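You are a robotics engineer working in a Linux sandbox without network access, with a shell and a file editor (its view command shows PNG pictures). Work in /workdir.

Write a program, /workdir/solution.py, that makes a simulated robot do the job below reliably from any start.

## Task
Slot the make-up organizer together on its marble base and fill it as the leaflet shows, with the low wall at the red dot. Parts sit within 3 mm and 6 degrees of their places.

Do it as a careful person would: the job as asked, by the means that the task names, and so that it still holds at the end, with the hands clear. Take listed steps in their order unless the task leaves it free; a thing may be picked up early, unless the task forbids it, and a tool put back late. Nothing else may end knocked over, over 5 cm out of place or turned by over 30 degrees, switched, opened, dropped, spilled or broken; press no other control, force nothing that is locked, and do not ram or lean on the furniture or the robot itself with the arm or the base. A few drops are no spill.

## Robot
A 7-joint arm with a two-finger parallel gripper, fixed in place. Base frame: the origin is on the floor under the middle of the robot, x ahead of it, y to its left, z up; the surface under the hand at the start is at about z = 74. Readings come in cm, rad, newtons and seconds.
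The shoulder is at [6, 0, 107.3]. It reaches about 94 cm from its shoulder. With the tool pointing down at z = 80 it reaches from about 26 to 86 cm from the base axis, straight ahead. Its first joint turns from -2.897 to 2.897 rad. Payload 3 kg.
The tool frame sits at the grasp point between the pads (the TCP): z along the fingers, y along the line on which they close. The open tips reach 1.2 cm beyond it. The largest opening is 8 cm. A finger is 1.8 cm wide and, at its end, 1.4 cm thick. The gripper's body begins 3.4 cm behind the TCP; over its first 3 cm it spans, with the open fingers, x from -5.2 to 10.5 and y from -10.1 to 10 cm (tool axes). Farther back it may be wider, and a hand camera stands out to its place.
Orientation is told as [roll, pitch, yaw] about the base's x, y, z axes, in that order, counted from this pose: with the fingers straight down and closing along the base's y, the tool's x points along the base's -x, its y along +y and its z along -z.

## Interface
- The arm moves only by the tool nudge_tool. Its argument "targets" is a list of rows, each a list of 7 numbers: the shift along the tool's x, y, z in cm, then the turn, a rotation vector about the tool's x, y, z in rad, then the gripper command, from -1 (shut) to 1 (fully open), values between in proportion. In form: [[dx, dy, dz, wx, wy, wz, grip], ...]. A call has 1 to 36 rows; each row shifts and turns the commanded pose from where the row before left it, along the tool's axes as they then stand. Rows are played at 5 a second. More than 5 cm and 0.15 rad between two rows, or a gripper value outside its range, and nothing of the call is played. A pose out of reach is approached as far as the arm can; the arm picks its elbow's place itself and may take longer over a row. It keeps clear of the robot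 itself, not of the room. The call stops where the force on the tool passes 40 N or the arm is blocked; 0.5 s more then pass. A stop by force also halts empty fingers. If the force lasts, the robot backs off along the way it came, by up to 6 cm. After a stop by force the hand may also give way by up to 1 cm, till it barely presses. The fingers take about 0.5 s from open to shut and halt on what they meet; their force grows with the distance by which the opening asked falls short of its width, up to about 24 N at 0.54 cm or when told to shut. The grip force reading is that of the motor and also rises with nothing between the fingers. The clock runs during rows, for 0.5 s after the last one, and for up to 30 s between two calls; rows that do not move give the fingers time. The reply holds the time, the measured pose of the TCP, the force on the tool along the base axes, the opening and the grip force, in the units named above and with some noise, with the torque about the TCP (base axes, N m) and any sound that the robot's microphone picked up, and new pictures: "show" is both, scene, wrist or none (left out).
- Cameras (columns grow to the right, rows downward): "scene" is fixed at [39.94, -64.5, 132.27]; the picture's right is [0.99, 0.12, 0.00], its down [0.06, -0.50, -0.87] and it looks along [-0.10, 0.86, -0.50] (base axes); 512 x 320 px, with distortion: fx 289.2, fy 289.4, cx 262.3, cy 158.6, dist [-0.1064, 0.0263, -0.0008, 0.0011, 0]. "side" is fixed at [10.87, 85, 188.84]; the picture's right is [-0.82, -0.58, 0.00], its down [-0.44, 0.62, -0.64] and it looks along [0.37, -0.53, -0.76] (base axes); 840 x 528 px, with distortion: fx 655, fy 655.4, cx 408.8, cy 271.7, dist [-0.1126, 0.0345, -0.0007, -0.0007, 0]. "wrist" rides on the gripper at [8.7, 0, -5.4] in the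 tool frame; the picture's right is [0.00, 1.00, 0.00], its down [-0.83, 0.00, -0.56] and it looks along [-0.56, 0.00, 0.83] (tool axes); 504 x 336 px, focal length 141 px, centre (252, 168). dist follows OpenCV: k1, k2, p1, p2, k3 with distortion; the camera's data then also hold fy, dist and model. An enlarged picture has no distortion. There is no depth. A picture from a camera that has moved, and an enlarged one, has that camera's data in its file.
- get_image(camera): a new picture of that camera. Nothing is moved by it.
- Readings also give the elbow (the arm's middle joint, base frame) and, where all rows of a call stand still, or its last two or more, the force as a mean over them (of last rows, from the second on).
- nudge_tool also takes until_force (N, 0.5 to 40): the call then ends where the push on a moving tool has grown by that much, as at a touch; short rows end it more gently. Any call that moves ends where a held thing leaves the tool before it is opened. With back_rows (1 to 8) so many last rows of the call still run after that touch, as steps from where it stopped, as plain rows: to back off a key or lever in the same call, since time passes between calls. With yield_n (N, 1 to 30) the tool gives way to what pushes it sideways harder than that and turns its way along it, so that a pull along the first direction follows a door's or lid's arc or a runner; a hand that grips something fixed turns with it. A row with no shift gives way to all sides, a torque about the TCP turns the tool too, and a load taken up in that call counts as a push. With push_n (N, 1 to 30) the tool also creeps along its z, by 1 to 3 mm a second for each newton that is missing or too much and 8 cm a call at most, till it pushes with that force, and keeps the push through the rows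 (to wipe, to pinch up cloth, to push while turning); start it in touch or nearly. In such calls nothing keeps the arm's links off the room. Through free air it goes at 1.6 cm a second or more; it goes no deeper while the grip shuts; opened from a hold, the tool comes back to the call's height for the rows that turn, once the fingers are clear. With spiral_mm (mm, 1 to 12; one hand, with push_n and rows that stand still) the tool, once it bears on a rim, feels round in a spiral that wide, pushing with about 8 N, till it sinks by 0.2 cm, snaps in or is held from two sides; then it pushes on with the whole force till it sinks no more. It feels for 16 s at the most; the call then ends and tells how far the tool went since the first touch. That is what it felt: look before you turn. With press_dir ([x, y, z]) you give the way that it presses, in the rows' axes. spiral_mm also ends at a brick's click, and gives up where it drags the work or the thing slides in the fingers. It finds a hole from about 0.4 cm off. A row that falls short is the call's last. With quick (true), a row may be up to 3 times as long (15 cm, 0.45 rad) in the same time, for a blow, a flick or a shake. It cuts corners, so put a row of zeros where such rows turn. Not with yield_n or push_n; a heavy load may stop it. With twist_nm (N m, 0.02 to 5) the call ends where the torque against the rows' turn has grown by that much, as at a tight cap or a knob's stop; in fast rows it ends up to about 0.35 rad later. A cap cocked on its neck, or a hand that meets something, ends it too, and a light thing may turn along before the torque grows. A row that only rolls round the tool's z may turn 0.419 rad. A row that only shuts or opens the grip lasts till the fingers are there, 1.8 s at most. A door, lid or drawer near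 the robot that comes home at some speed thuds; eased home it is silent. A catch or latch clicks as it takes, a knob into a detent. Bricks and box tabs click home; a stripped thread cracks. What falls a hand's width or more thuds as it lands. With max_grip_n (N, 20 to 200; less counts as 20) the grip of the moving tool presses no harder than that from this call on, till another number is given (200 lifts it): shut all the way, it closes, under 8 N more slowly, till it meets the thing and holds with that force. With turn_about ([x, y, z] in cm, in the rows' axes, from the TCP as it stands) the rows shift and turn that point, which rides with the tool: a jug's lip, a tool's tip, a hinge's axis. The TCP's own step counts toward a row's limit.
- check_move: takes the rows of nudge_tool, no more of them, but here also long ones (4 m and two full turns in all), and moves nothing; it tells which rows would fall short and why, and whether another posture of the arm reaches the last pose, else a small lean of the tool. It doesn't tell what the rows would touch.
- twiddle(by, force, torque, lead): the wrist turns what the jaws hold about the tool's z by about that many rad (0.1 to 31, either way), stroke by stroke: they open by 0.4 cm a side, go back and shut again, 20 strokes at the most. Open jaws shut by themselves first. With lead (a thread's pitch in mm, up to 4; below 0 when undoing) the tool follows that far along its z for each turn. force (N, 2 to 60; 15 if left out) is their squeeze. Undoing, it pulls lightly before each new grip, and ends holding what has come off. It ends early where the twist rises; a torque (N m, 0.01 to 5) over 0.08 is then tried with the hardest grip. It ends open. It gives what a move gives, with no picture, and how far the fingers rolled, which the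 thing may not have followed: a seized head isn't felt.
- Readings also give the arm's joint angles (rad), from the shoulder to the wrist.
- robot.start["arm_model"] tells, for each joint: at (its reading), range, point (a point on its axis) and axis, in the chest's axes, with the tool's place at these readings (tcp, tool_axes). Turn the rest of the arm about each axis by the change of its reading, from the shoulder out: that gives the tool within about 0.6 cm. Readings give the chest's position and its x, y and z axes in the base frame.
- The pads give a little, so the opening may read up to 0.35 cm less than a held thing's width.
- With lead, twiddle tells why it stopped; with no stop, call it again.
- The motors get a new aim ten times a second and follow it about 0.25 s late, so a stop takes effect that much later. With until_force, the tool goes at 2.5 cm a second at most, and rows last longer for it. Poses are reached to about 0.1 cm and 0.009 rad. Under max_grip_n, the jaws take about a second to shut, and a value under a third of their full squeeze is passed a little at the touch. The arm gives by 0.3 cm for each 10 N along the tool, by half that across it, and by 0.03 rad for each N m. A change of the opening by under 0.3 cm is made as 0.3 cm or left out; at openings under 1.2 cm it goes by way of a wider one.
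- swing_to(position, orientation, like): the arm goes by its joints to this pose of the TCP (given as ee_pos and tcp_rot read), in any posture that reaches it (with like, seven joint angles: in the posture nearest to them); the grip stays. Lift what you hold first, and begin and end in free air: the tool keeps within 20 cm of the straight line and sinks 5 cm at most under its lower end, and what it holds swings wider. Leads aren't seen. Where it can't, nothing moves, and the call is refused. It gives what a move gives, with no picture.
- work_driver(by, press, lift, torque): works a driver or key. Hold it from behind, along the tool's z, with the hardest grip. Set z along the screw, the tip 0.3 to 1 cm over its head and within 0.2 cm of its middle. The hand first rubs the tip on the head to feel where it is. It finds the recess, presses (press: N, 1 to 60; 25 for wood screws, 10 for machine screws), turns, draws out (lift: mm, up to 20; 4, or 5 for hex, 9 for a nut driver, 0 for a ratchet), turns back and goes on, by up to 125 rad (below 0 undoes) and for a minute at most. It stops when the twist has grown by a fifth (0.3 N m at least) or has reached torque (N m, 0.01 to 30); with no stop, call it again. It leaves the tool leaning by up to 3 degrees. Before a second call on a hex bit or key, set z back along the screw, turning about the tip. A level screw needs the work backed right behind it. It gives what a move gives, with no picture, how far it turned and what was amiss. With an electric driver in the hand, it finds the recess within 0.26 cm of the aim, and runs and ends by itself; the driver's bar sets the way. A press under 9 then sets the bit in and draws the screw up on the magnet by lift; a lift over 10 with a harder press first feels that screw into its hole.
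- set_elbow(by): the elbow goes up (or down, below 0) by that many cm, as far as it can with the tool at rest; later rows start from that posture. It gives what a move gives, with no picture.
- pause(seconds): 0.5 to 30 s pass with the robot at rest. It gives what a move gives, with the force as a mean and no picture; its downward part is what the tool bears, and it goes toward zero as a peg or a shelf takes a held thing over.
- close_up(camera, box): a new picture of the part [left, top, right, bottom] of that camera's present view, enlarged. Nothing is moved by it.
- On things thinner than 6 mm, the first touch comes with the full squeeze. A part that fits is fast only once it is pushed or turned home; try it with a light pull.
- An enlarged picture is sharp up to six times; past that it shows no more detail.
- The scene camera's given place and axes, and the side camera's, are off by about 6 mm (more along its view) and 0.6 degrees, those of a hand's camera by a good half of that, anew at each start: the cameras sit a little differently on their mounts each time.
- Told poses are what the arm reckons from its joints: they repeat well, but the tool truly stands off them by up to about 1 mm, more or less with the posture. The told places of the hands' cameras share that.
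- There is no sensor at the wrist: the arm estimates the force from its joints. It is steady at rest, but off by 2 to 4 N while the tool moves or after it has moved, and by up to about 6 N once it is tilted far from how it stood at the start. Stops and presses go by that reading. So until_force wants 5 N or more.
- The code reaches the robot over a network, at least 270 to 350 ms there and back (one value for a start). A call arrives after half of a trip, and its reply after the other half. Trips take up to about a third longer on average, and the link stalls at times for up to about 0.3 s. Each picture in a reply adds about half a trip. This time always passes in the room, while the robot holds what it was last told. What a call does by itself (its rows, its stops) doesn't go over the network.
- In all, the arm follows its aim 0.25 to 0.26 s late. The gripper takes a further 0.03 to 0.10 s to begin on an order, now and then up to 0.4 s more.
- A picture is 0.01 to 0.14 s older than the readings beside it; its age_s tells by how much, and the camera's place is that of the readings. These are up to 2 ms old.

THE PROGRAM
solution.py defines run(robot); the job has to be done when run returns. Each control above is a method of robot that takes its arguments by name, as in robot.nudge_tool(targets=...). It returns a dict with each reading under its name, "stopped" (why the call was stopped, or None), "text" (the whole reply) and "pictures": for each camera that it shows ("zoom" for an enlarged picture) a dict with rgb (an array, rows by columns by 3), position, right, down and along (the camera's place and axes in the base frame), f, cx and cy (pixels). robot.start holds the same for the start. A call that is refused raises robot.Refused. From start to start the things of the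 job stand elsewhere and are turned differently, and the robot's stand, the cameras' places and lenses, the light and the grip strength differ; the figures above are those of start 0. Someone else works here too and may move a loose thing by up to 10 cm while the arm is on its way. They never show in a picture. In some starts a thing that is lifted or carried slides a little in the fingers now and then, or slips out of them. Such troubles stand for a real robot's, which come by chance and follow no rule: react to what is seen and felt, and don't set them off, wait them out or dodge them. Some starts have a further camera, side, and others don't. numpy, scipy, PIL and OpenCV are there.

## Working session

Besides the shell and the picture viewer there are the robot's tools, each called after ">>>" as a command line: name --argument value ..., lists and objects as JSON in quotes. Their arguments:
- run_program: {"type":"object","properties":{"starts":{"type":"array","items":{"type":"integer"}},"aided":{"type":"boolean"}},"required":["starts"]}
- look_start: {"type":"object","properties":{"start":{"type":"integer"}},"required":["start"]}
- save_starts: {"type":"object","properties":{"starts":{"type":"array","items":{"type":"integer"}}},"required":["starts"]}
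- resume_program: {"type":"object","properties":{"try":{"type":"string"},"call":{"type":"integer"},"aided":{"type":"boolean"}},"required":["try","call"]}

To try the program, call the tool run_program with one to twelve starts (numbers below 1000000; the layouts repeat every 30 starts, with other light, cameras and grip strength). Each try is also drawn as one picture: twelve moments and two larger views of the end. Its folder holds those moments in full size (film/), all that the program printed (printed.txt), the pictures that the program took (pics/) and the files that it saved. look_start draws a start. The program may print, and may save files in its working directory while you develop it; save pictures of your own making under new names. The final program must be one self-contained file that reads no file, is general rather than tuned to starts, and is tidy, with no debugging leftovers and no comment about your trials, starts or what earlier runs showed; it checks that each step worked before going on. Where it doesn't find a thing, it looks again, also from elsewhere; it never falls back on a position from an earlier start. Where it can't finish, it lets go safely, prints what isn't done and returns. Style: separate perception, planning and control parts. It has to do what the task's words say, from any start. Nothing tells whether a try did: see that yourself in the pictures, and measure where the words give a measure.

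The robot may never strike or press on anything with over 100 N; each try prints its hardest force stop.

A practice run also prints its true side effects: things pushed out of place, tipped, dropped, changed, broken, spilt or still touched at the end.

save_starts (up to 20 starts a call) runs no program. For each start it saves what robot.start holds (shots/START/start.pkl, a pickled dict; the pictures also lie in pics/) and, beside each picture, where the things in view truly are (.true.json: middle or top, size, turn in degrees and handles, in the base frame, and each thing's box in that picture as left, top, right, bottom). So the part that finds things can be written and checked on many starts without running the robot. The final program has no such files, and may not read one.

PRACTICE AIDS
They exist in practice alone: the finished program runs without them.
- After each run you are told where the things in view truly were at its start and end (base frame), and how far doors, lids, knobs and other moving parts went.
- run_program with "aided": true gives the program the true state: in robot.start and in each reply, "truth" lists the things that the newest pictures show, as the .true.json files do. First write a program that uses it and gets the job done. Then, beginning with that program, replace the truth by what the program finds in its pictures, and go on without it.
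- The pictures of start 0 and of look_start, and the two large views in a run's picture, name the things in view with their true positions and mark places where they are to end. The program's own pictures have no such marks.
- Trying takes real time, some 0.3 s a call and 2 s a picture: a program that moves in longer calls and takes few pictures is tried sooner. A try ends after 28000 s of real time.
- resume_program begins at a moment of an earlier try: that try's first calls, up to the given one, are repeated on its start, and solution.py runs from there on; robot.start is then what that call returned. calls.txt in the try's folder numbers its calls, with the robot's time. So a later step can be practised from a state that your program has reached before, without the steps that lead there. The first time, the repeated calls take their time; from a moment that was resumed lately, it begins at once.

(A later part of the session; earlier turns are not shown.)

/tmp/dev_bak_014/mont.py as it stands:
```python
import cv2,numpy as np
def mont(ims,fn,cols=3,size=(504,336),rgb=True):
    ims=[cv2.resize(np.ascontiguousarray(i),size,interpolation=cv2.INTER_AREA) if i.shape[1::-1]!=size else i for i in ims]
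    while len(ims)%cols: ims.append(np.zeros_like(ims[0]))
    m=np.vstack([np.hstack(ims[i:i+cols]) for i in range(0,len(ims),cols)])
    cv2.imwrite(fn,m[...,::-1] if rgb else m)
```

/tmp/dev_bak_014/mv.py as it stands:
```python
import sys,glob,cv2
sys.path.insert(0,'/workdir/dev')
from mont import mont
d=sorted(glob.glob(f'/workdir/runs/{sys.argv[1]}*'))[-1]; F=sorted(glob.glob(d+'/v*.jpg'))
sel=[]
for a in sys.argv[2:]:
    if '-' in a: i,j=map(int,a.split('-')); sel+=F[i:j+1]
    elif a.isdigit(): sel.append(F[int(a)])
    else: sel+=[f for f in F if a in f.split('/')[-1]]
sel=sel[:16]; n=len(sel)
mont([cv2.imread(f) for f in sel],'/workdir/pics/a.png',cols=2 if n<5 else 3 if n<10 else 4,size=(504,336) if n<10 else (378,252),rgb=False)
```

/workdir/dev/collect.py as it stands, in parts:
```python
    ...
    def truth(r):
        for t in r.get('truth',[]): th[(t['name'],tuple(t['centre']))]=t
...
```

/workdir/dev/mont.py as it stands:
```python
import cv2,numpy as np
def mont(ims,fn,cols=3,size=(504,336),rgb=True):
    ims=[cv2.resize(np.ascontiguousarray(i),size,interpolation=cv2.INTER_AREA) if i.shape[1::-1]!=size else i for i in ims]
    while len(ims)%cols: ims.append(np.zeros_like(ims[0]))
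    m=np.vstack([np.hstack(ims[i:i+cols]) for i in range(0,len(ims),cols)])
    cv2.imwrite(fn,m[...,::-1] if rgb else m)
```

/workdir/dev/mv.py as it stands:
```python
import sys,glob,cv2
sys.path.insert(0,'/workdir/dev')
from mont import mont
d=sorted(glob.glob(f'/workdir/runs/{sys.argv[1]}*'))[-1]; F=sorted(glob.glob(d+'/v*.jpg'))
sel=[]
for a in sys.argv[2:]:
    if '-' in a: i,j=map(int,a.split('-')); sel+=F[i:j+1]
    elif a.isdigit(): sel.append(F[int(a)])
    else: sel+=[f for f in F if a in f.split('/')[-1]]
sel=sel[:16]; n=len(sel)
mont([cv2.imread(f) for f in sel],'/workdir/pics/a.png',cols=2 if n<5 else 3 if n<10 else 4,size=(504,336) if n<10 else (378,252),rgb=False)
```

>>> run_program --starts '[61,66,85,35,40,30,34,44,45,33,57,58]' --aided true

```text
start 61: the program ran to its end; ended at 955 s after 553 calls; force stops 0; side effects: organ bottle is still touched; picture: runs/015_start61/film.png
truly, at the start (base frame, cm): low white wall middle [68.9, 27.0, 77.0], turned -90.0 degrees; medium white wall middle [73.1, 27.0, 77.7], turned -90.0 degrees; tall white wall middle [77.3, 27.0, 78.4], turned -90.0 degrees; sloped pink wall middle [64.7, 27.0, 78.2], turned -90.0 degrees; sloped pink wall middle [60.5, 27.0, 78.2], turned -90.0 degrees; sloped pink wall middle [56.3, 27.0, 78.2], turned -90.0 degrees; sloped pink wall middle [52.1, 27.0, 78.2], turned -90.0 degrees; dark brush holder middle [45.2, 12.4, 77.7], turned -139.0 degrees; dark brush holder middle [89.3, -26.9, 77.7], turned -123.0 degrees; square foundation bottle middle [34.9, -11.5, 79.6], turned -52.0 degrees; pale lipstick holder middle [46.8, -37.4, 77.1], turned -115.0 degrees; pale lipstick holder middle [67.2, -26.6, 77.5], turned 108.0 degrees; pale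 lipstick holder middle [69.3, -43.4, 76.7], turned -5.0 degrees; square red lipstick middle [75.6, -13.4, 78.5], turned -10.0 degrees; square orange lipstick middle [59.5, -47.3, 77.7], turned -59.0 degrees; square purple lipstick middle [76.0, -5.3, 78.5], turned -103.0 degrees
truly, at the end (base frame, cm): low white wall middle [58.2, 0.9, 77.7], turned 90.0 degrees; medium white wall middle [63.6, 0.9, 78.4], turned 90.0 degrees; tall white wall middle [69.2, 0.9, 79.1], turned 90.0 degrees; sloped pink wall middle [63.7, 9.2, 79.7], turned 0.0 degrees; sloped pink wall middle [63.7, 3.7, 79.7], turned 0.0 degrees; sloped pink wall middle [63.7, -1.8, 79.7], turned 0.0 degrees; sloped pink wall middle [63.7, -7.4, 79.7], turned 0.0 degrees; dark brush holder middle [66.5, 6.5, 80.3], turned 0.0 degrees; dark brush holder middle [66.3, -4.7, 80.3], turned -90.0 degrees; square foundation bottle middle [66.4, 0.9, 95.4], turned 90.0 degrees; pale lipstick holder middle [46.8, -37.4, 77.1], turned -115.0 degrees; pale lipstick holder middle [67.2, -26.6, 77.5], turned 108.0 degrees; pale lipstick holder middle [69.3, -43.4, 76.7], turned -5.0 degrees; square red lipstick middle [75.6, -13.4, 78.5], turned -10.0 degrees; square orange lipstick middle [59.5, -47.3, 77.7], turned -59.0 degrees; square purple lipstick middle [76.0, -5.3, 78.5], turned -103.0 degrees
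637 a part has been moved
937 the bottle has shifted too far in the fingers
937 there is no place to leave the bottle
937 there is no place to leave the bottle
937 there is no place to leave the bottle
937 there is no place to leave the bottle
937 there is no place to leave the bottle
937 there is no place to leave the bottle
937 there is no place to leave the bottle
Stopped: there is no place to leave the bottle.
Not done: bottle, pale holder, pale holder, pale holder, red lipstick, orange lipstick, purple lipstick, teal brush, yellow brush

start 66: the program ran to its end; ended at 804 s after 494 calls; force stops 0; side effects: none; picture: runs/015_start66/film.png
truly, at the start (base frame, cm): low white wall middle [73.9, 32.0, 77.0], turned -90.0 degrees; medium white wall middle [78.1, 32.0, 77.7], turned -90.0 degrees; tall white wall middle [82.3, 32.0, 78.4], turned -90.0 degrees; sloped pink wall middle [69.7, 32.0, 78.2], turned -90.0 degrees; sloped pink wall middle [65.5, 32.0, 78.2], turned -90.0 degrees; sloped pink wall middle [61.3, 32.0, 78.2], turned -90.0 degrees; sloped pink wall middle [57.1, 32.0, 78.2], turned -90.0 degrees; dark brush holder middle [69.2, -38.0, 77.7], turned 156.0 degrees; dark brush holder middle [41.3, -0.9, 77.7], turned 61.0 degrees; square foundation bottle middle [82.6, -43.4, 76.4], turned -95.0 degrees; pale lipstick holder middle [69.9, -21.1, 77.5], turned -173.0 degrees; pale lipstick holder middle [63.0, -22.1, 77.5], turned 6.0 degrees; pale lipstick holder middle [53.3, -0.7, 77.4], turned -65.0 degrees; square red lipstick middle [56.8, -30.9, 78.5], turned 93.0 degrees; square orange lipstick middle [55.8, -22.7, 78.5], turned -20.0 degrees; square purple lipstick middle [91.2, -22.9, 77.7], turned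 122.0 degrees
truly, at the end (base frame, cm): low white wall middle [63.2, 6.1, 77.7], turned -90.0 degrees; medium white wall middle [68.7, 6.1, 78.4], turned 90.0 degrees; tall white wall middle [74.2, 6.1, 79.1], turned -90.0 degrees; sloped pink wall middle [68.8, 14.4, 79.7], turned 0.0 degrees; sloped pink wall middle [68.8, 8.8, 79.7], turned 0.0 degrees; sloped pink wall middle [68.7, 3.3, 79.7], turned 0.0 degrees; sloped pink wall middle [68.6, -2.2, 79.7], turned 0.0 degrees; dark brush holder middle [71.3, 0.6, 80.3], turned 180.0 degrees; dark brush holder middle [71.6, 11.6, 80.3], turned -90.0 degrees; square foundation bottle middle [82.6, -43.4, 76.4], turned -95.0 degrees; pale lipstick holder middle [69.9, -21.1, 77.5], turned -173.0 degrees; pale lipstick holder middle [63.0, -22.1, 77.5], turned 6.0 degrees; pale lipstick holder middle [53.3, -0.7, 77.4], turned -66.0 degrees; square red lipstick middle [56.8, -30.9, 78.5], turned 93.0 degrees; square orange lipstick middle [55.8, -22.7, 78.5], turned -20.0 degrees; square purple lipstick middle [91.2, -22.9, 77.7], turned 122.0 degrees
704 there is no way to bring the bottle to its place
719 there is no way to bring the bottle to its place
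733 there is no way to bring the bottle to its place
746 there is no way to bring the bottle to its place
759 there is no way to bring the bottle to its place
772 there is no way to bring the bottle to its place
786 there is no way to bring the bottle to its place
799 there is no way to bring the bottle to its place
Stopped: there is no way to bring the bottle to its place.
Not done: bottle, pale holder, pale holder, pale holder, red lipstick, orange lipstick, purple lipstick, teal brush, yellow brush

start 85: the program ran to its end; ended at 1322 s after 827 calls; force stops 0; side effects: none; picture: runs/015_start85/film.png
truly, at the start (base frame, cm): low white wall middle [68.9, 47.0, 77.0], turned -90.0 degrees; medium white wall middle [73.1, 47.0, 77.7], turned -90.0 degrees; tall white wall middle [77.3, 47.0, 78.4], turned -90.0 degrees; sloped pink wall middle [64.7, 47.0, 78.2], turned -90.0 degrees; sloped pink wall middle [60.5, 47.0, 78.2], turned -90.0 degrees; sloped pink wall middle [56.3, 47.0, 78.2], turned -90.0 degrees; sloped pink wall middle [52.1, 47.0, 78.2], turned -90.0 degrees; dark brush holder middle [58.2, 3.1, 78.5], turned -174.0 degrees; dark brush holder middle [93.5, -3.7, 77.7], turned -172.0 degrees; square foundation bottle middle [67.1, -9.8, 80.4], turned -173.0 degrees; pale lipstick holder middle [43.3, 31.2, 76.7], turned -164.0 degrees; pale lipstick holder middle [76.6, 20.7, 77.5], turned 94.0 degrees; pale lipstick holder middle [46.7, 15.2, 77.1], turned 8.0 degrees; square red lipstick middle [78.2, -25.5, 77.7], turned -172.0 degrees; square orange lipstick middle [43.7, -4.4, 75.0], turned 10.0 degrees; square purple lipstick middle [76.0, -0.9, 78.5], turned 90.0 degrees
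truly, at the end (base frame, cm): low white wall middle [58.1, 21.1, 77.7], turned -90.0 degrees; medium white wall middle [63.7, 21.1, 78.4], turned -90.0 degrees; tall white wall middle [69.2, 21.0, 79.1], turned -90.0 degrees; sloped pink wall middle [63.7, 29.3, 79.7], turned 0.0 degrees; sloped pink wall middle [63.7, 23.8, 79.7], turned 0.0 degrees; sloped pink wall middle [63.7, 18.2, 79.7], turned 0.0 degrees; sloped pink wall middle [63.7, 12.8, 79.7], turned 0.0 degrees; dark brush holder middle [66.6, 26.6, 80.3], turned -90.0 degrees; dark brush holder middle [66.5, 15.6, 80.3], turned 89.0 degrees; square foundation bottle middle [66.4, 21.0, 82.2], turned -90.0 degrees; pale lipstick holder middle [60.9, 15.6, 79.3], turned 0.0 degrees; pale lipstick holder middle [60.8, 20.9, 79.3], turned 90.0 degrees; pale lipstick holder middle [61.1, 26.6, 79.3], turned 180.0 degrees; square red lipstick middle [61.1, 26.6, 82.7], turned -90.0 degrees; square orange lipstick middle [60.8, 21.0, 82.7], turned 0.0 degrees; square purple lipstick middle [61.0, 15.6, 82.7], turned 180.0 degrees
The organizer is assembled and filled.

start 35: the program ran to its end; ended at 1574 s after 976 calls; force stops 0; side effects: none; picture: runs/015_start35/film.png
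truly, at the start (base frame, cm): low white wall middle [68.9, 47.0, 77.0], turned -90.0 degrees; medium white wall middle [73.1, 47.0, 77.7], turned -90.0 degrees; tall white wall middle [77.3, 47.0, 78.4], turned -90.0 degrees; sloped pink wall middle [64.7, 47.0, 78.2], turned -90.0 degrees; sloped pink wall middle [60.5, 47.0, 78.2], turned -90.0 degrees; sloped pink wall middle [56.3, 47.0, 78.2], turned -90.0 degrees; sloped pink wall middle [52.1, 47.0, 78.2], turned -90.0 degrees; dark brush holder middle [39.7, 1.9, 77.7], turned -126.0 degrees; dark brush holder middle [75.8, -21.2, 78.1], turned 128.0 degrees; square foundation bottle middle [50.7, -27.6, 76.4], turned 11.0 degrees; pale lipstick holder middle [63.0, -5.9, 77.5], turned -102.0 degrees; pale lipstick holder middle [59.0, -24.5, 76.7], turned 47.0 degrees; pale lipstick holder middle [88.0, -7.0, 76.7], turned 31.0 degrees; square red lipstick middle [72.3, -10.1, 78.5], turned 139.0 degrees; square orange lipstick middle [75.5, 7.6, 78.5], turned -50.0 degrees; square purple lipstick middle [49.8, 22.7, 78.5], turned -113.0 degrees
truly, at the end (base frame, cm): low white wall middle [58.2, 20.9, 77.7], turned -90.0 degrees; medium white wall middle [63.7, 20.9, 78.4], turned -90.0 degrees; tall white wall middle [69.3, 20.9, 79.1], turned -90.0 degrees; sloped pink wall middle [63.8, 29.2, 79.7], turned 0.0 degrees; sloped pink wall middle [63.8, 23.7, 79.7], turned 0.0 degrees; sloped pink wall middle [63.8, 18.1, 79.7], turned 0.0 degrees; sloped pink wall middle [63.8, 12.7, 79.7], turned 0.0 degrees; dark brush holder middle [66.5, 26.3, 80.3], turned 90.0 degrees; dark brush holder middle [66.6, 15.4, 80.3], turned -180.0 degrees; square foundation bottle middle [66.6, 20.8, 82.2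], turned 180.0 degrees; pale lipstick holder middle [61.0, 20.8, 79.3], turned -180.0 degrees; pale lipstick holder middle [60.9, 26.4, 79.3], turned -89.0 degrees; pale lipstick holder middle [61.0, 15.4, 79.3], turned 0.0 degrees; square red lipstick middle [60.9, 26.4, 82.7], turned 91.0 degrees; square orange lipstick middle [61.0, 20.7, 82.7], turned -180.0 degrees; square purple lipstick middle [61.0, 15.3, 82.7], turned 90.0 degrees
663 a part has been moved
930 the pale holder doesn't go in
The organizer is assembled and filled.

start 40: the program ran to its end; ended at 817 s after 496 calls; force stops 0; side effects: organ bottle is still touched; picture: runs/015_start40/film.png
truly, at the start (base frame, cm): low white wall middle [73.9, 32.0, 77.0], turned -90.0 degrees; medium white wall middle [78.1, 32.0, 77.7], turned -90.0 degrees; tall white wall middle [82.3, 32.0, 78.4], turned -90.0 degrees; sloped pink wall middle [69.7, 32.0, 78.2], turned -90.0 degrees; sloped pink wall middle [65.5, 32.0, 78.2], turned -90.0 degrees; sloped pink wall middle [61.3, 32.0, 78.2], turned -90.0 degrees; sloped pink wall middle [57.1, 32.0, 78.2], turned -90.0 degrees; dark brush holder middle [46.7, -13.8, 77.7], turned 110.0 degrees; dark brush holder middle [81.5, -34.5, 78.3], turned 8.0 degrees; square foundation bottle middle [41.5, -1.8, 79.6], turned 115.0 degrees; pale lipstick holder middle [90.6, -27.2, 76.7], turned 5.0 degrees; pale lipstick holder middle [67.6, -28.7, 77.5], turned -127.0 degrees; pale lipstick holder middle [80.4, -10.3, 77.5], turned -81.0 degrees; square red lipstick middle [54.9, -2.9, 78.5], turned -4.0 degrees; square orange lipstick middle [57.6, -32.8, 78.5], turned -139.0 degrees; square purple lipstick middle [72.5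, -17.9, 78.5], turned 117.0 degrees
truly, at the end (base frame, cm): low white wall middle [63.2, 6.0, 77.7], turned -90.0 degrees; medium white wall middle [68.7, 6.0, 78.4], turned -90.0 degrees; tall white wall middle [74.2, 6.0, 79.1], turned -90.0 degrees; sloped pink wall middle [68.7, 14.3, 79.7], turned 0.0 degrees; sloped pink wall middle [68.7, 8.7, 79.7], turned 0.0 degrees; sloped pink wall middle [68.7, 3.2, 79.7], turned 0.0 degrees; sloped pink wall middle [68.7, -2.3, 79.7], turned 0.0 degrees; dark brush holder middle [71.4, 11.5, 80.3], turned -90.0 degrees; dark brush holder middle [71.4, 0.5, 80.3], turned -1.0 degrees; square foundation bottle middle [71.3, 5.8, 95.5], turned 90.0 degrees; pale lipstick holder middle [90.6, -27.2, 76.7], turned 5.0 degrees; pale lipstick holder middle [67.6, -28.7, 77.5], turned -127.0 degrees; pale lipstick holder middle [80.4, -10.3, 77.5], turned -81.0 degrees; square red lipstick middle [54.9, -2.9, 78.5], turned -4.0 degrees; square orange lipstick middle [57.6, -32.8, 78.5], turned -139.0 degrees; square purple lipstick middle [72.5, -17.9, 78.5], turned 117.0 degrees
326 the pink wall slipped out of the fingers
718 the dark holder isn't as it was
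802 the bottle has shifted too far in the fingers
802 there is no place to leave the bottle
802 there is no place to leave the bottle
802 there is no place to leave the bottle
802 there is no place to leave the bottle
802 there is no place to leave the bottle
802 there is no place to leave the bottle
802 there is no place to leave the bottle
Stopped: there is no place to leave the bottle.
Not done: bottle, pale holder, pale holder, pale holder, red lipstick, orange lipstick, purple lipstick, teal brush, yellow brush

start 30: the program ran to its end; ended at 1468 s after 865 calls; force stops 0; side effects: none; picture: runs/015_start30/film.png
truly, at the start (base frame, cm): low white wall middle [68.9, 47.0, 77.0], turned -90.0 degrees; medium white wall middle [73.1, 47.0, 77.7], turned -90.0 degrees; tall white wall middle [77.3, 47.0, 78.4], turned -90.0 degrees; sloped pink wall middle [64.7, 47.0, 78.2], turned -90.0 degrees; sloped pink wall middle [60.5, 47.0, 78.2], turned -90.0 degrees; sloped pink wall middle [56.3, 47.0, 78.2], turned -90.0 degrees; sloped pink wall middle [52.1, 47.0, 78.2], turned -90.0 degrees; dark brush holder middle [30.7, 3.0, 77.7], turned 90.0 degrees; dark brush holder middle [52.0, -1.5, 78.5], turned -32.0 degrees; square foundation bottle middle [87.8, -22.6, 79.6], turned -171.0 degrees; pale lipstick holder middle [75.9, 32.7, 77.5], turned 101.0 degrees; pale lipstick holder middle [70.0, -17.3, 77.5], turned 106.0 degrees; pale lipstick holder middle [91.5, -6.9, 76.7], turned 68.0 degrees; square red lipstick middle [50.0, 20.4, 78.5], turned 156.0 degrees; square orange lipstick middle [43.1, 15.3, 77.7], turned -59.0 degrees; square purple lipstick middle [75.1, 10.7, 78.5], turned -143.0 degrees
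truly, at the end (base frame, cm): low white wall middle [58.3, 21.0, 77.7], turned 90.0 degrees; medium white wall middle [63.8, 21.0, 78.4], turned -90.0 degrees; tall white wall middle [69.3, 21.0, 79.1], turned -90.0 degrees; sloped pink wall middle [63.7, 29.3, 79.7], turned 0.0 degrees; sloped pink wall middle [63.8, 23.8, 79.7], turned 0.0 degrees; sloped pink wall middle [63.8, 18.2, 79.7], turned 0.0 degrees; sloped pink wall middle [63.8, 12.8, 79.7], turned 0.0 degrees; dark brush holder middle [66.5, 26.4, 80.3], turned 0.0 degrees; dark brush holder middle [66.6, 15.5, 80.3], turned 180.0 degrees; square foundation bottle middle [66.5, 20.9, 82.2], turned -90.0 degrees; pale lipstick holder middle [60.9, 15.5, 79.3], turned 90.0 degrees; pale lipstick holder middle [61.0, 26.5, 79.3], turned 90.0 degrees; pale lipstick holder middle [61.1, 21.1, 79.3], turned -90.0 degrees; square red lipstick middle [61.0, 26.5, 82.7], turned 180.0 degrees; square orange lipstick middle [61.1, 21.1, 82.7], turned -180.0 degrees; square purple lipstick middle [60.8, 15.4, 82.7], turned 90.0 degrees
1049 the pale holder isn't as it was
1075 the pale holder slipped out of the fingers
The organizer is assembled and filled.

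start 34: the program ran to its end; ended at 978 s after 590 calls; force stops 0; side effects: none; picture: runs/015_start34/film.png
truly, at the start (base frame, cm): low white wall middle [68.9, 32.0, 77.0], turned -90.0 degrees; medium white wall middle [73.1, 32.0, 77.7], turned -90.0 degrees; tall white wall middle [77.3, 32.0, 78.4], turned -90.0 degrees; sloped pink wall middle [64.7, 32.0, 78.2], turned -90.0 degrees; sloped pink wall middle [60.5, 32.0, 78.2], turned -90.0 degrees; sloped pink wall middle [56.3, 32.0, 78.2], turned -90.0 degrees; sloped pink wall middle [52.1, 32.0, 78.2], turned -90.0 degrees; dark brush holder middle [89.8, -25.7, 77.7], turned -59.0 degrees; dark brush holder middle [59.5, -26.9, 78.5], turned 10.0 degrees; square foundation bottle middle [46.8, -31.6, 80.1], turned -42.0 degrees; pale lipstick holder middle [44.4, 12.2, 76.7], turned 125.0 degrees; pale lipstick holder middle [67.9, -9.6, 77.5], turned 94.0 degrees; pale lipstick holder middle [72.3, -32.9, 77.5], turned -81.0 degrees; square red lipstick middle [72.5, -26.3, 78.5], turned -128.0 degrees; square orange lipstick middle [45.1, -23.7, 75.0], turned -76.0 degrees; square purple lipstick middle [40.0, -8.0, 77.7], turned -173.0 degrees
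truly, at the end (base frame, cm): low white wall middle [58.2, 6.0, 77.7], turned -90.0 degrees; medium white wall middle [63.7, 6.0, 78.4], turned -90.0 degrees; tall white wall middle [69.2, 6.0, 79.1], turned -90.0 degrees; sloped pink wall middle [63.6, 14.3, 79.7], turned 0.0 degrees; sloped pink wall middle [63.6, 8.8, 79.7], turned 0.0 degrees; sloped pink wall middle [63.7, 3.2, 79.7], turned 0.0 degrees; sloped pink wall middle [63.7, -2.2, 79.7], turned 0.0 degrees; dark brush holder middle [93.2, -23.8, 77.7], turned -116.0 degrees; dark brush holder middle [66.3, 11.6, 80.3], turned 180.0 degrees; square foundation bottle middle [46.8, -31.6, 80.0], turned -41.0 degrees; pale lipstick holder middle [44.4, 12.2, 76.7], turned 125.0 degrees; pale lipstick holder middle [67.9, -9.6, 77.5], turned 94.0 degrees; pale lipstick holder middle [34.5, -43.4, 76.7], turned -52.0 degrees; square red lipstick middle [72.5, -26.3, 78.5], turned -128.0 degrees; square orange lipstick middle [45.1, -23.7, 75.0], turned -76.0 degrees; square purple lipstick middle [40.0, -8.0, 77.7], turned -173.0 degrees
856 the dark holder slipped out of the fingers
886 there is no way to bring the dark holder to its place
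901 there is no way to bring the dark holder to its place
917 there is no way to bring the dark holder to its place
930 there is no way to bring the dark holder to its place
944 there is no way to bring the dark holder to its place
959 there is no way to bring the dark holder to its place
974 there is no way to bring the dark holder to its place
Stopped: there is no way to bring the dark holder to its place.
Not done: dark holder, bottle, pale holder, pale holder, pale holder, red lipstick, orange lipstick, purple lipstick, teal brush, yellow brush

start 44: the program ran to its end; ended at 1585 s after 983 calls; force stops 0; side effects: none; picture: runs/015_start44/film.png
truly, at the start (base frame, cm): low white wall middle [73.9, 32.0, 77.0], turned -90.0 degrees; medium white wall middle [78.1, 32.0, 77.7], turned -90.0 degrees; tall white wall middle [82.3, 32.0, 78.4], turned -90.0 degrees; sloped pink wall middle [69.7, 32.0, 78.2], turned -90.0 degrees; sloped pink wall middle [65.5, 32.0, 78.2], turned -90.0 degrees; sloped pink wall middle [61.3, 32.0, 78.2], turned -90.0 degrees; sloped pink wall middle [57.1, 32.0, 78.2], turned -90.0 degrees; dark brush holder middle [52.4, -27.1, 78.2], turned -89.0 degrees; dark brush holder middle [54.6, 7.5, 78.5], turned 7.0 degrees; square foundation bottle middle [45.2, -20.5, 76.4], turned 94.0 degrees; pale lipstick holder middle [70.0, -42.0, 76.7], turned -119.0 degrees; pale lipstick holder middle [91.8, -24.0, 76.7], turned 87.0 degrees; pale lipstick holder middle [62.8, -20.9, 77.5], turned 16.0 degrees; square red lipstick middle [62.8, -37.8, 77.7], turned -6.0 degrees; square orange lipstick middle [82.5, -3.7, 78.5], turned 127.0 degrees; square purple lipstick middle [47.8, -4.1, 77.7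], turned 27.0 degrees
truly, at the end (base frame, cm): low white wall middle [63.3, 5.9, 77.7], turned -90.0 degrees; medium white wall middle [68.8, 5.9, 78.4], turned -90.0 degrees; tall white wall middle [74.3, 5.9, 79.1], turned -90.0 degrees; sloped pink wall middle [68.8, 14.2, 79.7], turned 0.0 degrees; sloped pink wall middle [68.8, 8.7, 79.7], turned 0.0 degrees; sloped pink wall middle [68.8, 3.1, 79.7], turned 0.0 degrees; sloped pink wall middle [68.8, -2.4, 79.7], turned 0.0 degrees; dark brush holder middle [71.6, 0.3, 80.3], turned 90.0 degrees; dark brush holder middle [71.6, 11.4, 80.3], turned -180.0 degrees; square foundation bottle middle [71.7, 5.8, 82.2], turned 0.0 degrees; pale lipstick holder middle [66.0, 0.3, 79.3], turned -90.0 degrees; pale lipstick holder middle [66.1, 5.9, 79.3], turned 90.0 degrees; pale lipstick holder middle [66.1, 11.4, 79.3], turned -180.0 degrees; square red lipstick middle [66.2, 11.5, 82.7], turned 0.0 degrees; square orange lipstick middle [66.2, 5.9, 82.7], turned 0.0 degrees; square purple lipstick middle [66.0, 0.2, 82.7], turned 91.0 degrees
1484 there is no way to bring the bottle to its place
1499 there is no way to bring the bottle to its place
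1513 there is no way to bring the bottle to its place
1527 there is no way to bring the bottle to its place
1540 there is no way to bring the bottle to its place
1554 there is no way to bring the bottle to its place
1567 there is no way to bring the bottle to its place
1580 there is no way to bring the bottle to its place
Stopped: there is no way to bring the bottle to its place.
Not done: bottle

start 45: the program ran to its end; ended at 717 s after 437 calls; force stops 0; side effects: organ bottle is still touched; picture: runs/015_start45/film.png
truly, at the start (base frame, cm): low white wall middle [68.9, 42.0, 77.0], turned -90.0 degrees; medium white wall middle [73.1, 42.0, 77.7], turned -90.0 degrees; tall white wall middle [77.3, 42.0, 78.4], turned -90.0 degrees; sloped pink wall middle [64.7, 42.0, 78.2], turned -90.0 degrees; sloped pink wall middle [60.5, 42.0, 78.2], turned -90.0 degrees; sloped pink wall middle [56.3, 42.0, 78.2], turned -90.0 degrees; sloped pink wall middle [52.1, 42.0, 78.2], turned -90.0 degrees; dark brush holder middle [78.9, -28.8, 77.7], turned -99.0 degrees; dark brush holder middle [41.8, -6.4, 77.7], turned 24.0 degrees; square foundation bottle middle [63.6, -9.9, 80.4], turned 89.0 degrees; pale lipstick holder middle [47.2, 9.4, 77.2], turned 28.0 degrees; pale lipstick holder middle [50.7, -14.6, 77.5], turned -158.0 degrees; pale lipstick holder middle [87.3, -13.2, 76.7], turned 81.0 degrees; square red lipstick middle [48.1, -28.3, 75.0], turned -174.0 degrees; square orange lipstick middle [72.0, -8.2, 78.5], turned 21.0 degrees; square purple lipstick middle [44.6, 19.9, 75.0], turned -102.0 degrees
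truly, at the end (base frame, cm): low white wall middle [58.2, 16.0, 77.7], turned -90.0 degrees; medium white wall middle [63.7, 16.0, 78.4], turned -90.0 degrees; tall white wall middle [69.2, 16.0, 79.1], turned -90.0 degrees; sloped pink wall middle [63.6, 24.3, 79.7], turned 0.0 degrees; sloped pink wall middle [63.7, 18.7, 79.7], turned 0.0 degrees; sloped pink wall middle [63.7, 13.2, 79.7], turned 0.0 degrees; sloped pink wall middle [63.7, 7.7, 79.7], turned 0.0 degrees; dark brush holder middle [66.3, 10.5, 80.3], turned 0.0 degrees; dark brush holder middle [66.5, 21.5, 80.3], turned -90.0 degrees; square foundation bottle middle [66.4, 16.0, 95.3], turned -90.0 degrees; pale lipstick holder middle [47.1, 9.4, 77.2], turned 28.0 degrees; pale lipstick holder middle [50.7, -14.6, 77.5], turned -158.0 degrees; pale lipstick holder middle [87.3, -13.2, 76.7], turned 81.0 degrees; square red lipstick middle [48.1, -28.3, 75.0], turned -174.0 degrees; square orange lipstick middle [72.0, -8.2, 78.5], turned 21.0 degrees; square purple lipstick middle [44.6, 19.9, 75.0], turned -102.0 degrees
704 the bottle has shifted too far in the fingers
704 there is no place to leave the bottle
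704 there is no place to leave the bottle
704 there is no place to leave the bottle
704 there is no place to leave the bottle
704 there is no place to leave the bottle
704 there is no place to leave the bottle
704 there is no place to leave the bottle
Stopped: there is no place to leave the bottle.
Not done: bottle, pale holder, pale holder, pale holder, red lipstick, orange lipstick, purple lipstick, teal brush, yellow brush

start 33: the program ran to its end; ended at 734 s after 433 calls; force stops 0; side effects: organ bottle is still touched; picture: runs/015_start33/film.png
truly, at the start (base frame, cm): low white wall middle [73.9, 47.0, 77.0], turned -90.0 degrees; medium white wall middle [78.1, 47.0, 77.7], turned -90.0 degrees; tall white wall middle [82.3, 47.0, 78.4], turned -90.0 degrees; sloped pink wall middle [69.7, 47.0, 78.2], turned -90.0 degrees; sloped pink wall middle [65.5, 47.0, 78.2], turned -90.0 degrees; sloped pink wall middle [61.3, 47.0, 78.2], turned -90.0 degrees; sloped pink wall middle [57.1, 47.0, 78.2], turned -90.0 degrees; dark brush holder middle [79.6, -25.0, 77.7], turned -129.0 degrees; dark brush holder middle [81.5, 1.9, 78.5], turned 101.0 degrees; square foundation bottle middle [44.3, -7.6, 79.6], turned 6.0 degrees; pale lipstick holder middle [56.2, 20.2, 77.5], turned 66.0 degrees; pale lipstick holder middle [41.3, 14.7, 76.7], turned -77.0 degrees; pale lipstick holder middle [62.8, -4.3, 77.5], turned -111.0 degrees; square red lipstick middle [46.0, 8.3, 77.7], turned -23.0 degrees; square orange lipstick middle [50.5, 0.2, 75.0], turned 89.0 degrees; square purple lipstick middle [64.5, 6.4, 78.5], turned -44.0 degrees
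truly, at the end (base frame, cm): low white wall middle [63.3, 21.0, 77.7], turned 90.0 degrees; medium white wall middle [68.8, 21.1, 78.4], turned -90.0 degrees; tall white wall middle [74.3, 21.1, 79.1], turned -90.0 degrees; sloped pink wall middle [68.8, 29.3, 79.7], turned 0.0 degrees; sloped pink wall middle [68.8, 23.8, 79.7], turned 0.0 degrees; sloped pink wall middle [68.8, 18.3, 79.7], turned 0.0 degrees; sloped pink wall middle [68.8, 12.8, 79.7], turned 0.0 degrees; dark brush holder middle [71.4, 15.6, 80.3], turned 180.0 degrees; dark brush holder middle [71.5, 26.6, 80.3], turned -180.0 degrees; square foundation bottle middle [71.4, 21.0, 95.4], turned 1.0 degrees; pale lipstick holder middle [56.2, 20.2, 77.5], turned 66.0 degrees; pale lipstick holder middle [41.3, 14.7, 76.7], turned -77.0 degrees; pale lipstick holder middle [62.8, -4.3, 77.5], turned -112.0 degrees; square red lipstick middle [46.0, 8.3, 77.7], turned -23.0 degrees; square orange lipstick middle [50.5, 0.2, 75.0], turned 89.0 degrees; square purple lipstick middle [64.5, 6.4, 78.5], turned -44.0 degrees
722 the bottle has shifted too far in the fingers
722 there is no place to leave the bottle
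722 there is no place to leave the bottle
722 there is no place to leave the bottle
722 there is no place to leave the bottle
722 there is no place to leave the bottle
722 there is no place to leave the bottle
722 there is no place to leave the bottle
Stopped: there is no place to leave the bottle.
Not done: bottle, pale holder, pale holder, pale holder, red lipstick, orange lipstick, purple lipstick, teal brush, yellow brush

start 57: the program ran to its end; ended at 714 s after 451 calls; force stops 0; side effects: organ bottle is still touched; picture: runs/015_start57/film.png
truly, at the start (base frame, cm): low white wall middle [73.9, 42.0, 77.0], turned -90.0 degrees; medium white wall middle [78.1, 42.0, 77.7], turned -90.0 degrees; tall white wall middle [82.3, 42.0, 78.4], turned -90.0 degrees; sloped pink wall middle [69.7, 42.0, 78.2], turned -90.0 degrees; sloped pink wall middle [65.5, 42.0, 78.2], turned -90.0 degrees; sloped pink wall middle [61.3, 42.0, 78.2], turned -90.0 degrees; sloped pink wall middle [57.1, 42.0, 78.2], turned -90.0 degrees; dark brush holder middle [75.1, -18.6, 78.5], turned -36.0 degrees; dark brush holder middle [52.3, 15.4, 78.2], turned 96.0 degrees; square foundation bottle middle [67.0, -18.6, 80.4], turned 119.0 degrees; pale lipstick holder middle [89.0, -10.2, 76.7], turned -6.0 degrees; pale lipstick holder middle [86.6, -30.9, 76.7], turned -161.0 degrees; pale lipstick holder middle [67.9, -26.9, 76.7], turned -95.0 degrees; square red lipstick middle [59.2, -20.2, 78.5], turned 9.0 degrees; square orange lipstick middle [79.3, 2.5, 78.5], turned -44.0 degrees; square purple lipstick middle [71.1, -0.1, 78.5], turned -60.0 degrees
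truly, at the end (base frame, cm): low white wall middle [63.3, 16.0, 77.7], turned -90.0 degrees; medium white wall middle [68.8, 16.0, 78.4], turned -90.0 degrees; tall white wall middle [74.3, 16.0, 79.1], turned -90.0 degrees; sloped pink wall middle [68.8, 24.3, 79.7], turned 0.0 degrees; sloped pink wall middle [68.8, 18.8, 79.7], turned 0.0 degrees; sloped pink wall middle [68.8, 13.2, 79.7], turned 0.0 degrees; sloped pink wall middle [68.8, 7.8, 79.7], turned 0.0 degrees; dark brush holder middle [71.4, 10.5, 80.3], turned -90.0 degrees; dark brush holder middle [71.6, 21.6, 80.3], turned -90.0 degrees; square foundation bottle middle [71.4, 16.0, 95.3], turned -180.0 degrees; pale lipstick holder middle [89.0, -10.2, 76.7], turned -6.0 degrees; pale lipstick holder middle [86.6, -30.9, 76.7], turned -161.0 degrees; pale lipstick holder middle [67.9, -26.9, 76.7], turned -95.0 degrees; square red lipstick middle [59.2, -20.2, 78.5], turned 9.0 degrees; square orange lipstick middle [79.3, 2.5, 78.5], turned -44.0 degrees; square purple lipstick middle [71.1, -0.1, 78.5], turned -60.0 degrees
700 the bottle has shifted too far in the fingers
700 there is no place to leave the bottle
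700 there is no place to leave the bottle
700 there is no place to leave the bottle
700 there is no place to leave the bottle
700 there is no place to leave the bottle
700 there is no place to leave the bottle
700 there is no place to leave the bottle
Stopped: there is no place to leave the bottle.
Not done: bottle, pale holder, pale holder, pale holder, red lipstick, orange lipstick, purple lipstick, teal brush, yellow brush

start 58: the program ran to its end; ended at 832 s after 512 calls; force stops 0; side effects: organ bottle is still touched; picture: runs/015_start58/film.png
truly, at the start (base frame, cm): low white wall middle [68.9, 27.0, 77.0], turned -90.0 degrees; medium white wall middle [73.1, 27.0, 77.7], turned -90.0 degrees; tall white wall middle [77.3, 27.0, 78.4], turned -90.0 degrees; sloped pink wall middle [64.7, 27.0, 78.2], turned -90.0 degrees; sloped pink wall middle [60.5, 27.0, 78.2], turned -90.0 degrees; sloped pink wall middle [56.3, 27.0, 78.2], turned -90.0 degrees; sloped pink wall middle [52.1, 27.0, 78.2], turned -90.0 degrees; dark brush holder middle [51.3, -7.1, 78.5], turned 163.0 degrees; dark brush holder middle [88.8, -29.0, 77.7], turned -167.0 degrees; square foundation bottle middle [36.8, -22.5, 79.6], turned -70.0 degrees; pale lipstick holder middle [68.6, -44.4, 76.7], turned 52.0 degrees; pale lipstick holder middle [81.1, -40.4, 77.1], turned 97.0 degrees; pale lipstick holder middle [50.4, -15.5, 77.5], turned -52.0 degrees; square red lipstick middle [51.6, -34.3, 78.5], turned -123.0 degrees; square orange lipstick middle [45.3, -32.6, 77.7], turned -116.0 degrees; square purple lipstick middle [43.1, -10.5, 77.7], turned 120.0 degrees
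truly, at the end (base frame, cm): low white wall middle [58.2, 1.0, 77.7], turned 90.0 degrees; medium white wall middle [63.7, 0.9, 78.4], turned 90.0 degrees; tall white wall middle [69.2, 0.9, 79.1], turned 90.0 degrees; sloped pink wall middle [63.7, 9.2, 79.7], turned 0.0 degrees; sloped pink wall middle [63.7, 3.7, 79.7], turned 0.0 degrees; sloped pink wall middle [63.7, -1.9, 79.7], turned 0.0 degrees; sloped pink wall middle [63.7, -7.3, 79.7], turned 0.0 degrees; dark brush holder middle [66.5, 6.5, 80.3], turned 90.0 degrees; dark brush holder middle [66.5, -4.6, 80.3], turned 90.0 degrees; square foundation bottle middle [66.3, 1.0, 95.4], turned 90.0 degrees; pale lipstick holder middle [68.6, -44.4, 76.7], turned 52.0 degrees; pale lipstick holder middle [81.1, -40.4, 77.1], turned 95.0 degrees; pale lipstick holder middle [50.4, -15.5, 77.5], turned -52.0 degrees; square red lipstick middle [51.6, -34.3, 78.5], turned -123.0 degrees; square orange lipstick middle [45.3, -32.6, 77.7], turned -116.0 degrees; square purple lipstick middle [43.1, -10.5, 77.7], turned 120.0 degrees
815 the bottle has shifted too far in the fingers
815 there is no place to leave the bottle
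815 there is no place to leave the bottle
815 there is no place to leave the bottle
815 there is no place to leave the bottle
815 there is no place to leave the bottle
815 there is no place to leave the bottle
815 there is no place to leave the bottle
Stopped: there is no place to leave the bottle.
Not done: bottle, pale holder, pale holder, pale holder, red lipstick, orange lipstick, purple lipstick, teal brush, yellow brush
```

```bash
cd /workdir
grep -h "^ *[0-9]* room" runs/015*/log.txt; for s in 61 40 45 33 57 58; do awk '/== bottle/{f=1} f' runs/015_start$s/log.txt | grep -v TROUBLE | cut -c1-170 | head -7; done; python3 dev/mv.py 015_start45 room $(ls runs/015_start45/v* | wc -l | awk '{print $1-6"-"$1-1}')
```

```text
  64 room 0.95 [-0.148  1.104  0.863  0.007 -0.007  0.004]
  71 room 0.95 [ 0.73   0.249  0.011  0.009 -0.004 -0.007]
  65 room 0.96 [ 0.183  0.667  1.116  0.01  -0.01   0.008]
  61 room 0.95 [-0.099  0.647  0.884  0.013 -0.003  0.001]
  71 room 0.95 [ 0.519  1.247  0.676  0.011  0.    -0.004]
  63 room 0.95 [-0.216  0.172  1.098  0.007  0.007 -0.002]
  69 room 0.97 [-0.847 -0.048 -1.286  0.001 -0.008 -0.007]
  67 room 0.94 [ 0.319  0.663  0.925  0.004 -0.005 -0.001]
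  71 room 0.94 [-0.978 -0.195  0.455  0.006  0.002 -0.015]
  68 room 0.97 [ 0.427  0.377  1.437  0.009  0.017 -0.004]
  69 room 0.94 [-0.013 -0.062 -0.227  0.003 -0.014 -0.007]
  65 room 0.96 [ 0.923  0.144 -0.636 -0.001  0.006 -0.004]
 903 == bottle to seat  from [ 34.908 -11.549  79.574] to [66.382  0.965 82.105] pad [1.578 0.    2.59 ] tilts 15 15 cost 0.8 0.2
 907   pre c0.77 e0.88 [ 0.051  0.036 -0.347 -0.005  0.004  0.003]
 910   grip 4.75 22.2 [1.2 0.6 1.4]
 922   held firm 0.89 0.64 18.9 [ 0.089  0.047 -0.046 -0.003] slid 0.92 0.75 24.7 [ 0.187  0.053 -0.308 -0.   ]
 928   held firm 0.92 0.74 24.4 [-0.006  0.005 -0.012  0.   ] slid 0.92 0.74 24.3 [-0.006  0.005 -0.013  0.   ]
 931   assembly 0.65 [ 0.007 -0.107  0.089  0.002 -0.003 -0.005]
 849 == bottle to seat  from [41.5   -1.794 79.449] to [71.358  6.    82.127] pad [0.  0.  2.6] tilts 0 0 cost 1.1 0.0
 853   pre c0.76 e0.76 [-0.051  0.146 -0.196  0.001 -0.007 -0.003]
 856   grip 4.75 32.6 [-0.6 -0.4 -0.7]
 871   held firm 0.72 0.57 15.7 [-0.027  0.012 -0.022  0.003] slid 0.70 0.64 19.5 [ 0.052  0.039 -0.278 -0.006]
 874   assembly 0.62 [ 0.062 -0.103  0.12   0.001 -0.001 -0.004]
 675 == bottle to seat  from [63.503 -9.831 80.273] to [66.323 15.99  82.054] pad [0.  0.  2.6] tilts 0 0 cost 0.0 0.0
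 681   pre c0.67 e0.77 [ 0.008 -0.108 -0.18   0.003  0.006  0.011]
 687   grip 4.75 25.7 [0.6 2.2 0.3]
 703   held firm 0.91 0.61 20.7 [-0.106 -0.     0.093 -0.004] slid 0.91 0.74 27.9 [-0.124  0.007 -0.108  0.006]
 706   assembly 0.64 [ 0.011 -0.046  0.014  0.003 -0.003 -0.001]
 745 == bottle to seat  from [44.422 -7.47  79.555] to [71.402 21.13  82.155] pad [0.  0.  2.6] tilts 1 0 cost 0.4 0.0
 750   pre c0.84 e0.81 [ 0.017 -0.055 -0.21   0.002  0.01  -0.016]
 753   grip 4.76 23.8 [-1.7  1.2  1.1]
 763   held firm 0.85 0.76 25.9 [ 0.128 -0.027 -0.063 -0.015] slid 0.85 0.81 27.9 [ 0.096 -0.027 -0.207 -0.002]
 766   assembly 0.67 [ 0.033 -0.091  0.067  0.002 -0.001 -0.001]
 742 == bottle to seat  from [ 67.033 -18.669  80.398] to [71.449 15.906 82.118] pad [0.  0.  2.6] tilts 0 0 cost 0.0 0.0
 747   pre c0.88 e0.80 [ 0.009 -0.052 -0.213  0.008  0.    -0.002]
 750   grip 4.75 26.8 [ 1. -1.  0.]
 760   held firm 0.93 0.61 19.1 [ 0.128 -0.033 -0.055 -0.006] slid 0.93 0.75 26.4 [ 0.125 -0.072 -0.208  0.012]
 763   assembly 0.65 [ 0.08  -0.041 -0.073  0.001  0.002 -0.001]
 836 == bottle to seat  from [ 36.781 -22.521  79.555] to [66.357  0.967 82.124] pad [0.  0.  2.6] tilts 0 0 cost 0.6 0.0
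 840   pre c0.84 e0.78 [ 0.002  0.09  -0.26   0.002 -0.004  0.003]
 843   grip 4.74 26.9 [ 0.6 -0.6  1.3]
 858   held firm 0.87 0.54 15.0 [ 0.076 -0.051 -0.037 -0.009] slid 0.90 0.72 25.0 [ 0.161 -0.08  -0.288 -0.017]
 864   held firm 0.90 0.76 27.2 [-0.029 -0.008 -0.05   0.01 ] slid 0.90 0.76 27.3 [-0.03  -0.011 -0.053  0.012]
 867   assembly 0.66 [ 0.03   0.048  0.013 -0.001 -0.003  0.005]
```

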